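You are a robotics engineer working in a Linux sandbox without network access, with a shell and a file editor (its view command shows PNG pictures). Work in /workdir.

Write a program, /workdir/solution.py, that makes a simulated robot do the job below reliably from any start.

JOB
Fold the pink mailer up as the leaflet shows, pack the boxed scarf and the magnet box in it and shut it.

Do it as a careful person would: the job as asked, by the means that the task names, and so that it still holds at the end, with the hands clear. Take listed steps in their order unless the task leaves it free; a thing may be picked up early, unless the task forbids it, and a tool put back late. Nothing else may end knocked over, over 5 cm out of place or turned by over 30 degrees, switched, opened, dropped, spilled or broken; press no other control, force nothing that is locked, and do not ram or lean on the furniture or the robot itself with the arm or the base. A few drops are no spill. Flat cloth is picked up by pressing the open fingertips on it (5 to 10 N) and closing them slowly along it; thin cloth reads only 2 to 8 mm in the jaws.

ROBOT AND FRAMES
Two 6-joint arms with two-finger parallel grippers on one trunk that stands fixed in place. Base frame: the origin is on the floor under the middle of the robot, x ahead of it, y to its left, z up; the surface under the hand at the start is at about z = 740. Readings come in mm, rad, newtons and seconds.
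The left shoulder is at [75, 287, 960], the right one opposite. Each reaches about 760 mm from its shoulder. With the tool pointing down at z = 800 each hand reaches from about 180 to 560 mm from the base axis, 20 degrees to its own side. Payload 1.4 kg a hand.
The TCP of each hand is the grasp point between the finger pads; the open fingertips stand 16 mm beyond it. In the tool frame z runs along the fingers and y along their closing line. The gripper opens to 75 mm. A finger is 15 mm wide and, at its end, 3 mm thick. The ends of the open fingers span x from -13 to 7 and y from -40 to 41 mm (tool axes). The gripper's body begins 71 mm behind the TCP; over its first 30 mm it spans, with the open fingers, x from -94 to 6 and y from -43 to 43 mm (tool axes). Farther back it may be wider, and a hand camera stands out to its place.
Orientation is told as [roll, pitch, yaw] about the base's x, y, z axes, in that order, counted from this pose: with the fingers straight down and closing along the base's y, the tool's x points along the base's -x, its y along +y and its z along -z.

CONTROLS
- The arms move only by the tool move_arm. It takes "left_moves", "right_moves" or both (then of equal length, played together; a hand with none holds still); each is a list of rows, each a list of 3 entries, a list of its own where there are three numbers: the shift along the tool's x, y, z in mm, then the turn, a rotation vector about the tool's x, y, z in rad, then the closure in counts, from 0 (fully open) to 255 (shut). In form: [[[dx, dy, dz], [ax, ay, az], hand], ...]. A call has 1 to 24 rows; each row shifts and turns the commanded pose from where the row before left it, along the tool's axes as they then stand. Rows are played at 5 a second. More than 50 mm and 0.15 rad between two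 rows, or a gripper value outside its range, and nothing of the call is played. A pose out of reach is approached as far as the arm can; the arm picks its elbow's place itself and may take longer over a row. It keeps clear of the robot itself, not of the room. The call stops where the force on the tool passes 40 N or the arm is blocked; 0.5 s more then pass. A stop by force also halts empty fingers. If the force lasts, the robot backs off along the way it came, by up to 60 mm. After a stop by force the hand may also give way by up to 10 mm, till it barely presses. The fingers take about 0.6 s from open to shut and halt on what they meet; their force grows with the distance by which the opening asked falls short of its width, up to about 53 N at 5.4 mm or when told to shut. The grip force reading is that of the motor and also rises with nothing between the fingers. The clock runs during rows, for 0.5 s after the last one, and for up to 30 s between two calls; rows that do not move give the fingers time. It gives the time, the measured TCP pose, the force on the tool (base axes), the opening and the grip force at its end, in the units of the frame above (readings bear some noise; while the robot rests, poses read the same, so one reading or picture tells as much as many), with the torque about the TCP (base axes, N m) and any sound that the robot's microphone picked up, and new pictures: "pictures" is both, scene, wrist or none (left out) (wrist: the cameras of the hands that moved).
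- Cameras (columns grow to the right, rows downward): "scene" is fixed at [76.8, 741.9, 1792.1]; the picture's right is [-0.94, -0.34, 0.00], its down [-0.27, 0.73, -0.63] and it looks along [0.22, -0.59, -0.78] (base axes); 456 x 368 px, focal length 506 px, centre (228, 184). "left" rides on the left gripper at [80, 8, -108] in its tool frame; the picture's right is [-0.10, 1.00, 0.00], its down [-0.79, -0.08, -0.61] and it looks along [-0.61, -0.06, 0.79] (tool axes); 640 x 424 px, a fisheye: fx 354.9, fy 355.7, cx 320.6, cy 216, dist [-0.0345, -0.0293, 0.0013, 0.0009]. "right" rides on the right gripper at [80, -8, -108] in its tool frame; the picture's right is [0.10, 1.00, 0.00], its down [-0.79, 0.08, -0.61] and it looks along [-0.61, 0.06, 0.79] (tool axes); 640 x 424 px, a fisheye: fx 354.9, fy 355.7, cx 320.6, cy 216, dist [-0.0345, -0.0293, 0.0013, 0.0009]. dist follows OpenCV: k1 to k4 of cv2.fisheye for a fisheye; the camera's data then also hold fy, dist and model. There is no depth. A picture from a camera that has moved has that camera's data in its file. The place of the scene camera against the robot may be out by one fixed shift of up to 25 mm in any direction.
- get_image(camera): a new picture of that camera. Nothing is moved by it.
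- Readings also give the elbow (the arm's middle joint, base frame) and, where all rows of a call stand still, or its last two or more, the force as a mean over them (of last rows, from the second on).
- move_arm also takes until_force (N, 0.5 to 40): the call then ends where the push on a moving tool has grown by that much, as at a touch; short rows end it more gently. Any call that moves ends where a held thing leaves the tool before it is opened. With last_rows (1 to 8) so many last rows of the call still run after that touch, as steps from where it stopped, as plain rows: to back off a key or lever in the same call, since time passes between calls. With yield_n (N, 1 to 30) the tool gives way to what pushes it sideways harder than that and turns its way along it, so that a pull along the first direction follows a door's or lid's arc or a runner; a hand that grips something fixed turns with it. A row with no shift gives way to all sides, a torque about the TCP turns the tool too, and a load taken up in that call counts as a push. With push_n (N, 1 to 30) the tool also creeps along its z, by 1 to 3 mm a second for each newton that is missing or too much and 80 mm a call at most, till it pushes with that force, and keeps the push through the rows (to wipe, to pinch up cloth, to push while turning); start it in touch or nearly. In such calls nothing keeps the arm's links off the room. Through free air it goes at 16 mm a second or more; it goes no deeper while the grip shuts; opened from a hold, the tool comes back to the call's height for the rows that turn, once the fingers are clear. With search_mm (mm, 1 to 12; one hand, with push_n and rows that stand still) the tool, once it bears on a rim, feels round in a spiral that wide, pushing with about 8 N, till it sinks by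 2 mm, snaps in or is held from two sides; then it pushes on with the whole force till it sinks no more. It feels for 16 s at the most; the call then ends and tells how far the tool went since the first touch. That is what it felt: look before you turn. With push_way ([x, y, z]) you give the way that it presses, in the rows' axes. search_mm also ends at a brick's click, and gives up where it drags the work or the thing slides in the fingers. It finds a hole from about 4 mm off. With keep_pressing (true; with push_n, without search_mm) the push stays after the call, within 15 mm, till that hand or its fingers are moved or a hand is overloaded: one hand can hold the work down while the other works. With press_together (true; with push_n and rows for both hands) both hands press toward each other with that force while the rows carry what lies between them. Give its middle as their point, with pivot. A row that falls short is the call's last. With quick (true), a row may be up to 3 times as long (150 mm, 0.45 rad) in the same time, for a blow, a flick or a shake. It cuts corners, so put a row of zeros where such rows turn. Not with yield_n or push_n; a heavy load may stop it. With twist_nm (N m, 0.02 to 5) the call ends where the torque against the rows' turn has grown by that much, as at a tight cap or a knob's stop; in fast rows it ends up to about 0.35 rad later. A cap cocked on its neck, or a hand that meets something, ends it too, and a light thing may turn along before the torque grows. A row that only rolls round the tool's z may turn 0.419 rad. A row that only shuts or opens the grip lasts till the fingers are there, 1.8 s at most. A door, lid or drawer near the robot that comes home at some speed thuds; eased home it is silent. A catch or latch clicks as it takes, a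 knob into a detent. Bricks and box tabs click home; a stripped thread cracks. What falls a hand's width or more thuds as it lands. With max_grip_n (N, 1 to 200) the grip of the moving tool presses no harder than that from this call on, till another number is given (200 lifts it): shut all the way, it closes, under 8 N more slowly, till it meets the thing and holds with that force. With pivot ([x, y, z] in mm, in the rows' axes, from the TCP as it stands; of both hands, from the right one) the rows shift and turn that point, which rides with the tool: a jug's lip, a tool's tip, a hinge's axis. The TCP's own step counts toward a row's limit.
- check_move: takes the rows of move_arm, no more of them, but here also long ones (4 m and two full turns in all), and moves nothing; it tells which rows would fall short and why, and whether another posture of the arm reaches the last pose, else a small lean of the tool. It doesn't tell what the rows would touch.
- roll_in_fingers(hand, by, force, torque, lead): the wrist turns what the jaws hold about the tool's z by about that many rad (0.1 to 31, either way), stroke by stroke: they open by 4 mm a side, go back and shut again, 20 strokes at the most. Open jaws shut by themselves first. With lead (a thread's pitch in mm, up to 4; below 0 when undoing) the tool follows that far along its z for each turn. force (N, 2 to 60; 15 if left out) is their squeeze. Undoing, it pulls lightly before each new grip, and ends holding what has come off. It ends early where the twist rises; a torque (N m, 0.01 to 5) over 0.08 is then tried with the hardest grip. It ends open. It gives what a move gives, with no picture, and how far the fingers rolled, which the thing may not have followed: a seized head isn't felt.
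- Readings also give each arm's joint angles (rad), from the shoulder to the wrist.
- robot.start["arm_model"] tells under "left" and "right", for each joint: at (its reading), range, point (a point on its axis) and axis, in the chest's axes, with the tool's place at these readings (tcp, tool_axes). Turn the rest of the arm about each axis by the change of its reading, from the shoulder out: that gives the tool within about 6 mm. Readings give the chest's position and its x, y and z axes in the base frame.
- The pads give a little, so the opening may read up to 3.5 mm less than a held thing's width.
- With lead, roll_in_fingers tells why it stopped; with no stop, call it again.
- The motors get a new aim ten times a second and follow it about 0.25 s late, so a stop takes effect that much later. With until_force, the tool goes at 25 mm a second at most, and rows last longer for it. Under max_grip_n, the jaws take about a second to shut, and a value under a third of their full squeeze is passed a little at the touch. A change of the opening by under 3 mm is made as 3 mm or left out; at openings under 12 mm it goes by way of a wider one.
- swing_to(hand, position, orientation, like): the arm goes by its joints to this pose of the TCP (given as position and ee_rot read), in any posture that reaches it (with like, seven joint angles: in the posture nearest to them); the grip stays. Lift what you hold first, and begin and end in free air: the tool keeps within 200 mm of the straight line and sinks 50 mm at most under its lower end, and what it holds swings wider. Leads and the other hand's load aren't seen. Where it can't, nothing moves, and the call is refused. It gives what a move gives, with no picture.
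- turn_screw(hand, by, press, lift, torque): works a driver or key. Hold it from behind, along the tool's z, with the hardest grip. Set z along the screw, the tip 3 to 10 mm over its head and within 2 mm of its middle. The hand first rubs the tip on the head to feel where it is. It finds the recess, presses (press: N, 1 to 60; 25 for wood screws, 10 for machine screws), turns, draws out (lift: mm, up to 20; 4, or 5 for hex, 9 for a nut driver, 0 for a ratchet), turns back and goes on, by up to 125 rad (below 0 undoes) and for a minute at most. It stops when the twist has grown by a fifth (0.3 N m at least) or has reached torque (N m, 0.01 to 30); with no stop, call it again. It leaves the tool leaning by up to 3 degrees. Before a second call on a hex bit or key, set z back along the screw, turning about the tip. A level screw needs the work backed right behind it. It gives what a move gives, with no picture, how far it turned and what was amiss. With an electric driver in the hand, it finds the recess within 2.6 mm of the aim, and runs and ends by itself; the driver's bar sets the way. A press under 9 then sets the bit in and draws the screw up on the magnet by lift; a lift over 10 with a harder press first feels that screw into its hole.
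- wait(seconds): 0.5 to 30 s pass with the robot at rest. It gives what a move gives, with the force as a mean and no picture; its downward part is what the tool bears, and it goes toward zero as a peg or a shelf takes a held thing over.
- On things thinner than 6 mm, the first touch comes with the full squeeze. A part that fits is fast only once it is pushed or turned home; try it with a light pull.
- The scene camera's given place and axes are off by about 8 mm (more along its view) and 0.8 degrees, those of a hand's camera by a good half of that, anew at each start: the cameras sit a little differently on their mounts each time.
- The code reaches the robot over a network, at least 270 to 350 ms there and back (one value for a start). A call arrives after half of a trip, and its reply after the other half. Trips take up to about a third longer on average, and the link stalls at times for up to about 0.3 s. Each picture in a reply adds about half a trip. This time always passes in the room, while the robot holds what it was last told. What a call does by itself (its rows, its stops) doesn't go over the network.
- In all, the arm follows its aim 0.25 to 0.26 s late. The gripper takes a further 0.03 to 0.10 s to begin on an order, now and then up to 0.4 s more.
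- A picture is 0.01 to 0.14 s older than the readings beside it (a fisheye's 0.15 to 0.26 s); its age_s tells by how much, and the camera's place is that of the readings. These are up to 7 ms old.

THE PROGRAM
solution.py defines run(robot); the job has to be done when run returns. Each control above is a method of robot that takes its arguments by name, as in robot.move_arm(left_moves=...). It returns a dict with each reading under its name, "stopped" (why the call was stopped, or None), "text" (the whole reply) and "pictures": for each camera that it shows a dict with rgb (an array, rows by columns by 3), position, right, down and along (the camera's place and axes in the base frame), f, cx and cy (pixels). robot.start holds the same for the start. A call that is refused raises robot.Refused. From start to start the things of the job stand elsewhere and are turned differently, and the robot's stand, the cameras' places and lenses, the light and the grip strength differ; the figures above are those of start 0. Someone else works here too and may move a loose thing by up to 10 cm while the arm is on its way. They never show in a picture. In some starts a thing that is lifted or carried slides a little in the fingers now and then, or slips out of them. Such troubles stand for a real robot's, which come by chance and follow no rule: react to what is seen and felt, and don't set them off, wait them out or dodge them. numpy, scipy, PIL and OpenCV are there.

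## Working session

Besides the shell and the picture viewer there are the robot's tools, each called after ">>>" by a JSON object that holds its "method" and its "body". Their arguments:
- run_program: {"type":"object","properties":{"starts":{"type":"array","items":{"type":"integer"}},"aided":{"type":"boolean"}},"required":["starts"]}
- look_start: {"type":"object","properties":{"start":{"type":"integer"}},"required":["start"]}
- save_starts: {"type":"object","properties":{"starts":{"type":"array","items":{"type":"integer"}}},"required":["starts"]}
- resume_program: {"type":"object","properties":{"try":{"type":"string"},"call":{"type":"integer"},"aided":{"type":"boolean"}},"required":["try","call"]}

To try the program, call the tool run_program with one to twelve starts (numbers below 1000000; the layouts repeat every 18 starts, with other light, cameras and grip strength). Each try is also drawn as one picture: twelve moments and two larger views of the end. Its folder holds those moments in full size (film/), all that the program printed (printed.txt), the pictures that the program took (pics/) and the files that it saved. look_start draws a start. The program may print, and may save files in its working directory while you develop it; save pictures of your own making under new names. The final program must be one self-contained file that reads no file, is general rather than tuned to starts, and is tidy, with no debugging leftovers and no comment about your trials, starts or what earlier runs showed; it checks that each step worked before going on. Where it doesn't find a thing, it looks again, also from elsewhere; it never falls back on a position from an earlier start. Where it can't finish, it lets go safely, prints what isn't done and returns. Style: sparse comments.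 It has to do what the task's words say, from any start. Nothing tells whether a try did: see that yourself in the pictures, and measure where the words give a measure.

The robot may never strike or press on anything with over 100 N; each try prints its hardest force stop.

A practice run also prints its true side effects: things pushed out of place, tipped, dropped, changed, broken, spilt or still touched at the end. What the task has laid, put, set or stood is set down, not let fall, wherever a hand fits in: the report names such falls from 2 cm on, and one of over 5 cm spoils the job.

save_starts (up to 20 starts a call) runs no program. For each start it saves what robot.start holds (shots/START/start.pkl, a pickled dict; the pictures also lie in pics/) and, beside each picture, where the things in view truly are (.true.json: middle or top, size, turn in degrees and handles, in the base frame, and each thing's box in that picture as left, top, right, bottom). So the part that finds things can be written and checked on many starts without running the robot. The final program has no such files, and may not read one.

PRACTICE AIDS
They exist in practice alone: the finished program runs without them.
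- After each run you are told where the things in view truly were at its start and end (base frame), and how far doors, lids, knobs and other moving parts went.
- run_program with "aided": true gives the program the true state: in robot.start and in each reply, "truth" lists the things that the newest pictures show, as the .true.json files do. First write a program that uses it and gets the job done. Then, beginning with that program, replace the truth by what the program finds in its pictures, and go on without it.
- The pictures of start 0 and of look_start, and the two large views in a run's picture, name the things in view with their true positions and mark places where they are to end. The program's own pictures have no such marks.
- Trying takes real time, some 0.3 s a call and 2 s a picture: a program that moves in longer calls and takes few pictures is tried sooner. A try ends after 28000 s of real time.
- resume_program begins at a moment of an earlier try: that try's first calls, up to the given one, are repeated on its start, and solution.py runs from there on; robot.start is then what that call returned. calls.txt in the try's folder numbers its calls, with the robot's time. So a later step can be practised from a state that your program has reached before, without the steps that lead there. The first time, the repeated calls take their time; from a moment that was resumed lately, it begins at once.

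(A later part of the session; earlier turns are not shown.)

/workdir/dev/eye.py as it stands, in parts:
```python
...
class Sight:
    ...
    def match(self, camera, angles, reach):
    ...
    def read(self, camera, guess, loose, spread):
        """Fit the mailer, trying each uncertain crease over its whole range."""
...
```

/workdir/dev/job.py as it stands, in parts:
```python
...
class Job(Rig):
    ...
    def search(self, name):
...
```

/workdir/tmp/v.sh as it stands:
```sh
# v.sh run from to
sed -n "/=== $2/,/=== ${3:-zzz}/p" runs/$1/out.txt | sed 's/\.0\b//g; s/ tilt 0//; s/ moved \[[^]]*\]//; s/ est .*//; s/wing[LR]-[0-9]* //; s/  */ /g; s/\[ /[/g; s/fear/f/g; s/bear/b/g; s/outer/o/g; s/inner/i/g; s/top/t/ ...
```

```bash
cd /workdir && python - <<'E'
import re,glob
for f in sorted(glob.glob('runs/03[3-7]*/out.txt')):
    L=open(f).read().split('\n')
    for i,l in enumerate(L):
        m=re.match(r' *(\d+) (.) preloaded tip \[(.*?)\] o (\S+) g (\S+) F (\[.*?\])',l)
        if m and float(m[4])<65:
            d=[x for x in L[i-4:i] if ' down ' in x]
            dm=re.search(r'tip \[(.*?)\].* F (\[.*?\])',d[-1]) if d else ['','','']
            p=[x for x in L[i:i+5] if ' pried ' in x]
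            if not p: continue
            k=m[2].upper(); g=lambda s:' '.join(re.findall(rf'(?:outer|top|inner){k}-?\d+',s)).replace('outer','o').replace('top','t').replace('inner','i')
            nx=[x for x in L[i:i+8] if ' look ' in x]
            print(f[5:16],m[1],k,'down',' '.join(dm[1].split()),dm[2].replace(' ',''),'pre',' '.join(m[3].split()),m[6].replace(' ',''),g(l),'=>',g(p[0]),'=>',g(nx[0]) if nx else '')
E
```

```text
033_start9/ 202 L down   pre 0.8 183.6 3.6 [-5.1,5.9,4.5]  => oL19 tL31 iL14 => oL3 tL10
034_start9/ 202 L down   pre -0.8 183.8 3.1 [-6.5,5.5,8.5]  => oL18 tL32 iL14 => oL2 tL10
035_start9/ 202 L down   pre 0.6 183.9 3.1 [-4.6,5.5,6.7]  => oL18 tL31 iL14 => oL3 tL10
036_start0/ 226 R down 1.5 193.1 5.7 [-3.4,0.5,12.7] pre 2. 184.2 3.9 [-0.6,-6.5,4.7]  => oR15 tR38 iR14 => tR14
036_start10 220 R down 0.3 190.9 7.5 [0.9,-0.1,10.8] pre 0.8 186.4 4.9 [2.3,-7.9,6.9]  => iR14 tR38 oR16 => tR14 oR16
036_start10 250 L down 10.8 185.6 8.7 [0.2,0.4,11.7] pre 10.1 166.8 9.8 [-5.2,5.4,2.8]  =>  => 
036_start10 260 L down 6.6 187.2 8.6 [-0.8,-1.0,14.5] pre 9.1 157.4 11.8 [-3.7,4.4,1.6]  =>  => 
036_start10 270 L down 7.8 187.4 8.5 [-1.3,0.0,16.2] pre 9.6 160.3 11.4 [-5.3,4.2,1.0]  =>  => 
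036_start10 280 L down 7.5 187.1 8.2 [-1.0,0.2,15.4] pre 9.7 151.5 12. [-4.2,4.9,2.3]  =>  => 
036_start13 252 L down 1. 193.6 7.1 [1.4,-1.0,4.8] pre 0.6 182.8 6.3 [-3.8,6.9,1.8]  =>  => 
036_start13 262 L down 1.5 190.8 6.5 [0.4,-0.6,10.5] pre 1.3 182.8 3.7 [-4.9,9.2,5.7]  => iL-2 tL2 => iL-2 tL2
036_start13 272 L down 1.7 191.9 6.5 [2.6,0.1,7.3] pre 1.2 183.8 4.4 [-6.6,7.2,6.9] iL-2 tL2 => iL14 oL17 tL34 => oL2 tL11
036_start2/ 205 R down -0.2 192.4 5.4 [-0.5,0.1,14.5] pre 0.2 184.2 3.8 [-4.4,-7.0,5.2]  => oR15 tR38 iR15 => oR15 tR14
036_start7/ 227 R down -0.2 192.1 6.6 [0.9,-0.2,8.0] pre 0.6 187. 3.9 [0.0,-7.1,8.0]  => iR14 tR37 oR17 => tR13 oR17
036_start7/ 258 L down 11.9 184.3 8.7 [1.5,-0.9,9.7] pre 10.5 173.2 8.2 [-2.8,6.8,5.8]  =>  => 
036_start7/ 268 L down 4.2 189.3 6.2 [0.4,-0.4,14.8] pre 5.4 168.6 7.7 [-4.9,5.7,3.5]  =>  => 
036_start7/ 278 L down 3.7 188. 6.6 [-0.9,-0.1,14.9] pre 6.2 165.6 8.6 [-4.9,4.9,3.7]  =>  => 
036_start7/ 288 L down 3.3 187.5 6.8 [-2.1,1.2,14.1] pre 7. 155.2 9.6 [-3.5,5.2,0.6]  =>  => 
036_start9/ 213 L down 0.7 192.5 4.5 [-1.4,0.3,15.2] pre 2. 184.3 3.4 [3.2,6.4,5.9]  => oL16 tL36 iL14 => tL13
036_start9/ 248 R down 11.6 184.6 6. [1.0,2.1,12.9] pre 10.8 172.7 5. [-4.7,-6.6,7.4] oR-2 => oR-2 => oR-2
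036_start9/ 258 R down 3.2 190.9 0.1 [-1.3,0.9,18.0] pre 5.5 178.2 -1.2 [-4.8,-9.9,3.8]  => tR9 iR-2 => tR9 iR-2
037_start0/ 240 R down 1.5 195.8 6. [-0.3,-0.2,13.9] pre 2.5 188. 3.5 [-1.5,-7.5,7.8]  => iR-2 => iR-2
037_start0/ 252 R down 1.2 195.2 4.6 [-3.1,-0.1,16.9] pre 2.3 183.3 3.2 [0.6,-7.1,3.3] iR-2 => tR2 iR-2 => tR2 iR-2
037_start0/ 264 R down -1.1 195. 4.2 [-3.1,-0.1,16.1] pre 0.1 186.3 2.5 [0.9,-7.0,10.8] tR2 iR-2 => oR17 tR34 iR14 => oR17 tR12
037_start0/ 313 L down 17.1 184.1 3.4 [-2.9,1.9,16.6] pre 19.8 168.6 4.1 [-4.8,4.4,5.3] oL-5 iL2 => oL-2 => oL-2
037_start0/ 325 L down 8.9 190.5 0.6 [-3.7,0.2,15.3] pre 10.9 170.8 0.1 [-5.4,6.7,7.3] oL-6 iL3 => oL-2 => oL-2
037_start0/ 337 L down 9.2 188.1 0.7 [-2.1,2.1,11.7] pre 9. 182.6 -1.6 [-5.4,8.7,7.2] oL-3 => oL-2 => oL-2
037_start0/ 349 L down 10.5 188.3 -0.6 [-1.3,-0.2,10.5] pre 11. 175. -1.9 [-5.2,6.7,5.9] oL-3 => oL-2 => oL-2
037_start0/ 361 L down 11. 187.4 0.1 [-2.3,0.5,9.4] pre 9.7 181.2 -2.4 [-5.2,8.3,7.1] oL-3 => oL-2 => oL-2
037_start10 324 R down 1.4 195.2 6.7 [1.5,0.0,10.0] pre 2.7 186.1 4.1 [1.6,-9.0,6.7]  => iR15 tR36 oR17 => tR12 oR17
037_start10 367 L down 2.6 196.1 -5.6 [-0.2,-0.1,2.6] pre 3.6 185.3 -4.7 [-4.3,10.0,4.3] tL-2 iL3 => oL18 tL29 iL14 => oL18 tL9
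037_start16 290 R down 1.2 195. 8.4 [4.8,-0.7,-1.4] pre 1. 182.8 6.2 [-4.5,-7.5,2.7]  =>  => 
037_start16 301 R down 0.8 195.4 7.1 [2.4,-0.2,3.6] pre 0.9 181.4 5. [-4.9,-8.1,3.3]  => oR17 tR38 iR14 => oR17 tR14
037_start16 340 L down 21.5 187.7 6.1 [-1.5,0.3,11.4] pre 23.4 179. 4.6 [-5.8,7.0,7.5] oL-3 => oL-2 => oL-2
037_start16 352 L down 16.4 190.3 1. [-1.8,-0.2,9.8] pre 17.9 176.7 -0.3 [-4.5,5.1,5.2] oL-3 => oL-2 => oL-2
037_start16 364 L down 14. 190.7 -0.1 [-0.5,0.9,9.7] pre 15.4 183.2 -1.6 [-5.1,8.0,6.6] oL-4 => oL-2 => oL-2
037_start16 376 L down 10.1 193.1 -4.2 [-0.7,-0.3,7.3] pre 13.3 181.3 -7.6 [-3.7,12.0,4.6] oL-4 iL2 => oL16 tL36 iL14 => oL16 tL12
037_start2/ 243 R down -0.7 196.7 5.8 [1.2,0.2,12.5] pre -0.6 184.3 3.6 [-5.0,-7.1,10.4]  => tR2 iR-2 => tR2 iR-2
037_start2/ 255 R down 0.6 195.2 5.1 [0.2,-0.3,13.6] pre 0.9 184.2 3.1 [-4.7,-8.6,7.2] tR2 iR-2 => oR14 tR42 iR14 => oR14 tR17
037_start2/ 310 L down 2. 196.1 0.2 [-4.0,1.0,18.0] pre 4.2 185. -1.5 [-6.6,8.6,8.6] tL2 iL3 oL-3 => tL34 iL14 oL14 => tL12 oL14
037_start9/ 262 L down 0.3 194.4 6.8 [0.9,1.9,14.2] pre 1.3 184.7 5. [-2.5,6.2,9.5]  =>  => 
037_start9/ 273 L down 0.9 196.9 6.5 [1.0,0.5,9.8] pre 1.5 182.4 4.5 [-0.9,8.3,5.3]  => tL2 iL-2 => tL2 iL-2
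037_start9/ 284 L down 0.3 196.2 5.6 [0.6,1.3,12.6] pre 1.1 185.9 4.1 [-3.1,6.6,9.8] tL2 iL-2 => oL15 tL36 iL14 => tL12
```

```bash
cd /workdir && grep -n -A6 "^ROLL" runs/025*/solution.py | head -20; grep -n -A45 "def roll_side" runs/025*/solution.py | head -70; grep -E "roll|pinch|latch|heard|seat|press" runs/025*/out.txt | sed 's/\.0\b//g; s/ tilt 0//; s/ moved \[[^]]*\]//; s/ est .*//; s/wing[LR]-[0-9]* //; s/  */ /g; s/\[ /[/g; s/fear/f/g; s/bear/b/g; s/outer/o/g; s/inner/i/g; s/top/t/g; s/front/F/; s/back/B/; s/, /,/g' | cut -c1-170 | head -40
```

```text
runs/025_start0/solution.py:777:ROLL = [(-13, 199, 7, 27, 38, 0), (-13, 192, 20, 27, 38, 0), (-13, 181, 41, 27, 38, 0), (-13, 163, 63, 27, 38, 14),
runs/025_start0/solution.py-778-        (-13, 141, 79, 27, 36, 40), (-13, 119, 89, 27, 34, 64), (-13, 96, 94, 27, 32, 64), (-13, 76, 91, 27, 32, 64),
runs/025_start0/solution.py-779-        (-13, 62, 83, 27, 32, 64), (-13, 53, 71, 27, 30, 64), (-13, 50, 57, 27, 24, 62), (-13, 53, 44, 27, 16, 54),
runs/025_start0/solution.py-780-        (-13, 60, 32, 27, 12, 42), (-9, 62, 21, 30, 6, 36), (-6, 65, 13, 31, 0, 30)]
runs/025_start0/solution.py-781-PINCH = [(-6, 70, 15, 31, 0, 22), (-6, 75, 18, 31, 0, 14), (-6, 80, 22, 31, 0, 8)]
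runs/025_start0/solution.py-782-ITEMS = {'boxed scarf': (120, 54, 18), 'magnet box': (72, 46, 16)}
runs/025_start0/solution.py-783-
--
runs/025_start1/solution.py:777:ROLL = [(-13, 199, 7, 27, 38, 0), (-13, 192, 20, 27, 38, 0), (-13, 181, 41, 27, 38, 0), (-13, 163, 63, 27, 38, 14),
runs/025_start1/solution.py-778-        (-13, 141, 79, 27, 36, 40), (-13, 119, 89, 27, 34, 64), (-13, 96, 94, 27, 32, 64), (-13, 76, 91, 27, 32, 64),
runs/025_start1/solution.py-779-        (-13, 62, 83, 27, 32, 64), (-13, 53, 71, 27, 30, 64), (-13, 50, 57, 27, 24, 62), (-13, 53, 44, 27, 16, 54),
runs/025_start1/solution.py-780-        (-13, 60, 32, 27, 12, 42), (-9, 62, 21, 30, 6, 36), (-6, 65, 13, 31, 0, 30)]
runs/025_start1/solution.py-781-PINCH = [(-6, 70, 15, 31, 0, 22), (-6, 75, 18, 31, 0, 14), (-6, 80, 22, 31, 0, 8)]
runs/025_start1/solution.py-782-ITEMS = {'boxed scarf': (120, 54, 18), 'magnet box': (72, 46, 16)}
runs/025_start1/solution.py-783-
--
runs/025_start10/solution.py:777:ROLL = [(-13, 199, 7, 27, 38, 0), (-13, 192, 20, 27, 38, 0), (-13, 181, 41, 27, 38, 0), (-13, 163, 63, 27, 38, 14),
runs/025_start10/solution.py-778-        (-13, 141, 79, 27, 36, 40), (-13, 119, 89, 27, 34, 64), (-13, 96, 94, 27, 32, 64), (-13, 76, 91, 27, 32, 64),
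runs/025_start10/solution.py-779-        (-13, 62, 83, 27, 32, 64), (-13, 53, 71, 27, 30, 64), (-13, 50, 57, 27, 24, 62), (-13, 53, 44, 27, 16, 54),
runs/025_start10/solution.py-780-        (-13, 60, 32, 27, 12, 42), (-9, 62, 21, 30, 6, 36), (-6, 65, 13, 31, 0, 30)]
runs/025_start0/solution.py:1022:    def roll_side(self, arm):
runs/025_start0/solution.py-1023-        for preload in (26, 30, 26, 34):
runs/025_start0/solution.py-1024-            self.pry(arm, -6, 214.7, SIDE_LIFT, 22, preload, opening=56)
runs/025_start0/solution.py-1025-            if 2 * arm.angle('outer') + arm.angle('top') + arm.angle('inner') > 6:
runs/025_start0/solution.py-1026-                break
runs/025_start0/solution.py-1027-        else:
runs/025_start0/solution.py-1028-            raise Trouble('a side would not lift off the table')
runs/025_start0/solution.py-1029-        arm.go(astride(-13, 238, 60, 27, 25), astride(-13, 232, 16, 27, 38), opening=0, still=2)
runs/025_start0/solution.py-1030-        self.look(arm)
runs/025_start0/solution.py-1031-        arm.settle(astride(-13, 224, 7, 27, 38), 1)
runs/025_start0/solution.py-1032-        for rows in (ROLL[:8], ROLL[8:]):
runs/025_start0/solution.py-1033-            arm.go(*[astride(*row) for row in rows], opening=[row[-1] for row in rows], step=10, still=1)
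runs/025_start0/solution.py-1034-            self.note(arm, 'roll')
runs/025_start0/solution.py-1035-        self.heard = ''
runs/025_start0/solution.py-1036-        arm.go(*[astride(*row) for row in PINCH], opening=[row[-1] for row in PINCH], step=2, still=2)
runs/025_start0/solution.py-1037-        self.note(arm, 'pinched')
runs/025_start0/solution.py-1038-        for force in (12, 22, 27):
runs/025_start0/solution.py-1039-            arm.press(force, rows=6)
runs/025_start0/solution.py-1040-            self.note(arm, f'pressed {force}')
runs/025_start0/solution.py-1041-            if 'click' in self.heard:
runs/025_start0/solution.py-1042-                arm.press(14, rows=3, keep_pressing=True)
runs/025_start0/solution.py-1043-                return
runs/025_start0/solution.py-1044-        raise Trouble('a side did not latch')
runs/025_start0/solution.py-1045-
runs/025_start0/solution.py-1046-    def take_wall(self, arm, x, ahead):
runs/025_start0/solution.py-1047-        def at(z, opening=34):
runs/025_start0/solution.py-1048-            return astride(x, 85 - opening / 2, z, ahead, 0, opening)
runs/025_start0/solution.py-1049-        for _ in range(3):
runs/025_start0/solution.py-1050-            arm.go(shifted(at(115), (-15, 40, 0)), at(84), opening=34, still=2)
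runs/025_start0/solution.py-1051-            self.look(arm)
runs/025_start0/solution.py-1052-            arm.settle(at(76), 1)
runs/025_start0/solution.py-1053-            arm.go(at(46), step=15, still=1)
runs/025_start0/solution.py-1054-            arm.set_grip(0, rows=4, max_grip_n=30)
runs/025_start0/solution.py-1055-            self.note(arm, 'wall held')
runs/025_start0/solution.py-1056-            if 6 < arm.opening < 14:
runs/025_start0/solution.py-1057-                return
runs/025_start0/solution.py-1058-            self.leave_wall(arm)
runs/025_start0/solution.py-1059-        raise Trouble('a side wall could not be gripped')
runs/025_start0/solution.py-1060-
runs/025_start0/solution.py-1061-    def leave_wall(self, arm):
runs/025_start0/solution.py-1062-        arm.set_grip(26, rows=3, max_grip_n=200)
runs/025_start0/solution.py-1063-        arm.rise(24)
runs/025_start0/solution.py-1064-        T = arm.pose()
runs/025_start0/solution.py-1065-        arm.go(shifted(T, (-8, 0, 80 - apply(T, TIP)[2])), step=15, still=1)
runs/025_start0/solution.py-1066-
runs/025_start0/solution.py-1067-    def lean_lid(self, arm):
--
runs/025_start1/solution.py:1022:    def roll_side(self, arm):
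runs/025_start1/solution.py-1023-        for preload in (26, 30, 26, 34):
runs/025_start1/solution.py-1024-            self.pry(arm, -6, 214.7, SIDE_LIFT, 22, preload, opening=56)
runs/025_start1/solution.py-1025-            if 2 * arm.angle('outer') + arm.angle('top') + arm.angle('inner') > 6:
runs/025_start1/solution.py-1026-                break
runs/025_start1/solution.py-1027-        else:
runs/025_start1/solution.py-1028-            raise Trouble('a side would not lift off the table')
runs/025_start1/solution.py-1029-        arm.go(astride(-13, 238, 60, 27, 25), astride(-13, 232, 16, 27, 38), opening=0, still=2)
runs/025_start1/solution.py-1030-        self.look(arm)
runs/025_start1/solution.py-1031-        arm.settle(astride(-13, 224, 7, 27, 38), 1)
runs/025_start1/solution.py-1032-        for rows in (ROLL[:8], ROLL[8:]):
runs/025_start1/solution.py-1033-            arm.go(*[astride(*row) for row in rows], opening=[row[-1] for row in rows], step=10, still=1)
runs/025_start1/solution.py-1034-            self.note(arm, 'roll')
runs/025_start1/solution.py-1035-        self.heard = ''
runs/025_start1/solution.py-1036-        arm.go(*[astride(*row) for row in PINCH], opening=[row[-1] for row in PINCH], step=2, still=2)
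runs/025_start1/solution.py-1037-        self.note(arm, 'pinched')
runs/025_start1/solution.py-1038-        for force in (12, 22, 27):
runs/025_start1/solution.py-1039-            arm.press(force, rows=6)
runs/025_start1/solution.py-1040-            self.note(arm, f'pressed {force}')
runs/025_start1/solution.py-1041-            if 'click' in self.heard:
runs/025_start1/solution.py-1042-                arm.press(14, rows=3, keep_pressing=True)
runs/025_start1/solution.py-1043-                return
runs/025_start1/solution.py-1044-        raise Trouble('a side did not latch')
runs/025_start1/out.txt: 264 l roll tip [-17.2 101.3 72.1] o 64.4 F [-3.3,3.6,1.8] fR81 F90 fL90 bR84 B89 oL90 tL27 iL5 bL90 M [431,14] -5
runs/025_start1/out.txt: 266 l roll tip [-7.3 74.4 14.7] o 28.3 F [-6.1,3.8,8.2] fR81 F90 fL90 bR84 B89 oL90 tL99 iL60 bL90 M [431,14] -5
runs/025_start1/out.txt: 268 l pinched tip [-7.5 83.1 18.1] o 9.2 F [1.1,-0.4,-4.9] fR81 F90 fL90 bR84 B89 oL90 tL69 iL111 bL90 M [431,15] -4 tilt 1
runs/025_start1/out.txt: ! 269 heard: click,click
runs/025_start1/out.txt: 270 l pressed 12 tip [-7.6 83.7 9.1] o 9.1 F [-3.9,1.9,15.9] fR81 F90 fL90 bR84 B89 oL90 tL80 iL100 bL90 M [431,15] -4
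runs/025_start1/out.txt: 291 r roll tip [-11.8 103.3 75.7] o 64.3 F [-5.7,-3.3,2.4] fR89 F89 oR85 tR33 iR6 fL90 bR89 B89 oL90 tL80 iL100 bL90 M [438,18] -3
runs/025_start1/out.txt: 293 r roll tip [-2.4 72.2 14.4] o 29.9 F [-2.2,-0.2,3.5] fR89 F89 oR89 tR98 iR62 fL90 bR89 B89 oL90 tL80 iL100 bL90 M [439,18] -3
runs/025_start1/out.txt: 295 r pinched tip [-3.1 83.3 18.6] o 8.8 F [5.1,4.6,-5.9] fR90 F89 oR90 tR70 iR110 fL90 bR90 B89 oL90 tL80 iL100 bL90 M [438,14] -3 tilt 1
runs/025_start1/out.txt: 297 r pressed 12 tip [-3.3 84.5 13. ] o 8.8 F [-6.2,-1.2,15.3] fR90 F89 oR90 tR73 iR108 fL90 bR90 B89 oL90 tL80 iL100 bL90 M [438,14] -4
runs/025_start1/out.txt: ! 298 heard: click,click
runs/025_start1/out.txt: 299 r pressed 22 tip [-2.8 84.8 11.4] o 8.9 F [-9.3,-2.2,20.5] fR90 F89 oR90 tR80 iR100 fL90 bR90 B89 oL90 tL80 iL100 bL90 M [439,14] -4
runs/025_start1/out.txt:=== s_seat call 313 t 592 fR90 F89 oR90 tR80 iR99 fL90 bR90 B86 oL90 tL80 iL99 bL90 lid-37
runs/025_start10/out.txt: 259 r roll tip [-15.3 99.1 75.1] o 64.2 F [5,-2,-1.2] iR7 fR92 tR33 oR88 fL83 bL88 bR93 F90 B88 M [439,-136] 0
runs/025_start10/out.txt: 261 r roll tip [-7.6 77.2 14.1] o 28.6 F [0.4,-1.5,3.8] iR61 fR92 tR99 oR90 fL83 bL88 bR92 F90 B88 M [439,-136] 0
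runs/025_start10/out.txt: 263 r pinched tip [-7.3 85.5 18.7] o 8.9 F [0.9,-1.4,-7.9] iR111 fR90 tR69 oR90 oL2 fL83 bL88 bR90 F90 B88 M [439,-136] -1 tilt 1
runs/025_start10/out.txt: 265 r pressed 12 tip [-7.7 86.1 13.7] o 9 F [-0.4,-2.5,1.2] iR104 fR90 tR76 oR90 fL83 bL88 bR90 F90 B88 M [439,-136] -1
runs/025_start10/out.txt: ! 266 heard: click,click
runs/025_start10/out.txt: 267 r pressed 22 tip [-7.8 86.1 11.5] o 9 F [-10.8,-3.1,20.2] iR99 fR90 tR81 oR90 fL83 bL88 bR90 F90 B88 M [439,-136] -1
runs/025_start10/out.txt: 288 l roll tip [-10.8 99.5 77.8] o 63.7 F [-3.3,4,3.2] iR99 fR90 tR81 oR90 oL84 tL36 fL89 iL7 bL89 bR90 F90 B89 M [447,-138] -2
runs/025_start10/out.txt: 290 l roll tip [-3.6 71. 16.6] o 30.4 F [-0.1,1.1,1.7] iR99 fR90 tR81 oR90 oL89 tL98 fL89 iL61 bL89 bR90 F90 B89 M [447,-138] -2
runs/025_start10/out.txt: 292 l pinched tip [-2.1 81.1 18.9] o 8.6 F [-0.2,1.2,-2.9] iR99 fR90 tR81 oR90 oL90 tL70 fL90 iL110 bL90 bR90 F90 B89 M [447,-137] -2
runs/025_start10/out.txt: 294 l pressed 12 tip [-3.3 81.8 14.3] o 8.6 F [-3.5,2.5,15.8] iR99 fR90 tR81 oR90 oL90 tL70 fL90 iL110 bL90 bR90 F90 B89 M [448,-137] -1
runs/025_start10/out.txt: 296 l pressed 22 tip [-2.8 83. 12.4] o 8.6 F [-5.8,2.8,24.8] iR99 fR90 tR81 oR90 oL90 tL71 fL90 iL109 bL90 bR90 F90 B89 M [448,-137] -1
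runs/025_start10/out.txt: 298 l pressed 27 tip [-2.7 83. 11.2] o 8.8 F [-10.4,5.9,28.5] iR99 fR90 tR81 oR90 oL90 tL73 fL90 iL107 bL90 bR90 F90 B89 M [448,-137] -1
runs/025_start10/out.txt: def s_side2(j): w = j.worker(); j.unhold(w); j.roll_side(w)
runs/025_start10/out.txt: File "solution.py",line 1044,in roll_side
runs/025_start10/out.txt: raise Trouble('a side did not latch')
runs/025_start10/out.txt:<run_path>.Trouble: a side did not latch
runs/025_start13/out.txt: 232 l roll tip [-12.8 99.8 74.7] o 63.6 F [0.3,1.5,3.3] iL5 fL89 oL88 tL30 fR85 bL92 bR85 F82 B89 M [443,27] -7
runs/025_start13/out.txt: 234 l roll tip [-5.1 65.5 11.5] o 30 F [-3.7,-1,2.1] iL78 fL89 oL89 tL87 fR85 bL89 bR85 F84 B89 M [444,28] -7
runs/025_start13/out.txt: 237 l pinched tip [-1.6 78.1 15.7] o 8.4 F [2.7,-3.4,-3.5] iL111 fL90 oL90 tL69 fR85 bL90 bR85 F84 B89 M [447,34] -7 tilt 1
runs/025_start13/out.txt: 239 l pressed 12 tip [-2.1 78.8 10.6] o 8.4 F [-7.6,1.2,14.1] iL110 fL90 oL90 tL70 fR82 bL90 bR85 F84 B89 M [447,34] -7
runs/025_start13/out.txt: 241 l pressed 22 tip [-1.8 78.8 10.2] o 8.6 F [-5.2,-0.5,16.7] iL110 fL90 oL90 tL70 fR82 bL90 bR85 F84 B89 M [447,34] -7
runs/025_start13/out.txt: 243 l pressed 27 tip [-2.3 78.9 8.3] o 8.6 F [-8.9,1.5,28] iL110 fL90 oL90 tL70 fR82 bL90 bR85 F84 B89 M [447,34] -7
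runs/025_start13/out.txt: def s_side1(j): j.roll_side(j.worker().other)
runs/025_start13/out.txt: File "solution.py",line 1044,in roll_side
runs/025_start13/out.txt: raise Trouble('a side did not latch')
runs/025_start13/out.txt:<run_path>.Trouble: a side did not latch
runs/025_start16/out.txt: 281 r roll tip [-14.1 100.7 74.4] o 64.3 F [2.2,-1.1,2.5] fR89 F86 oR84 tR37 fL92 iR7 bR89 B86 bL88 M [412,-78] 5
runs/025_start16/out.txt: 283 r roll tip [-9.1 68.9 13.9] o 30 F [-0.8,1.1,4.8] fR90 F86 oR90 tR98 fL92 iR61 bR90 B86 bL88 M [412,-79] 5
```

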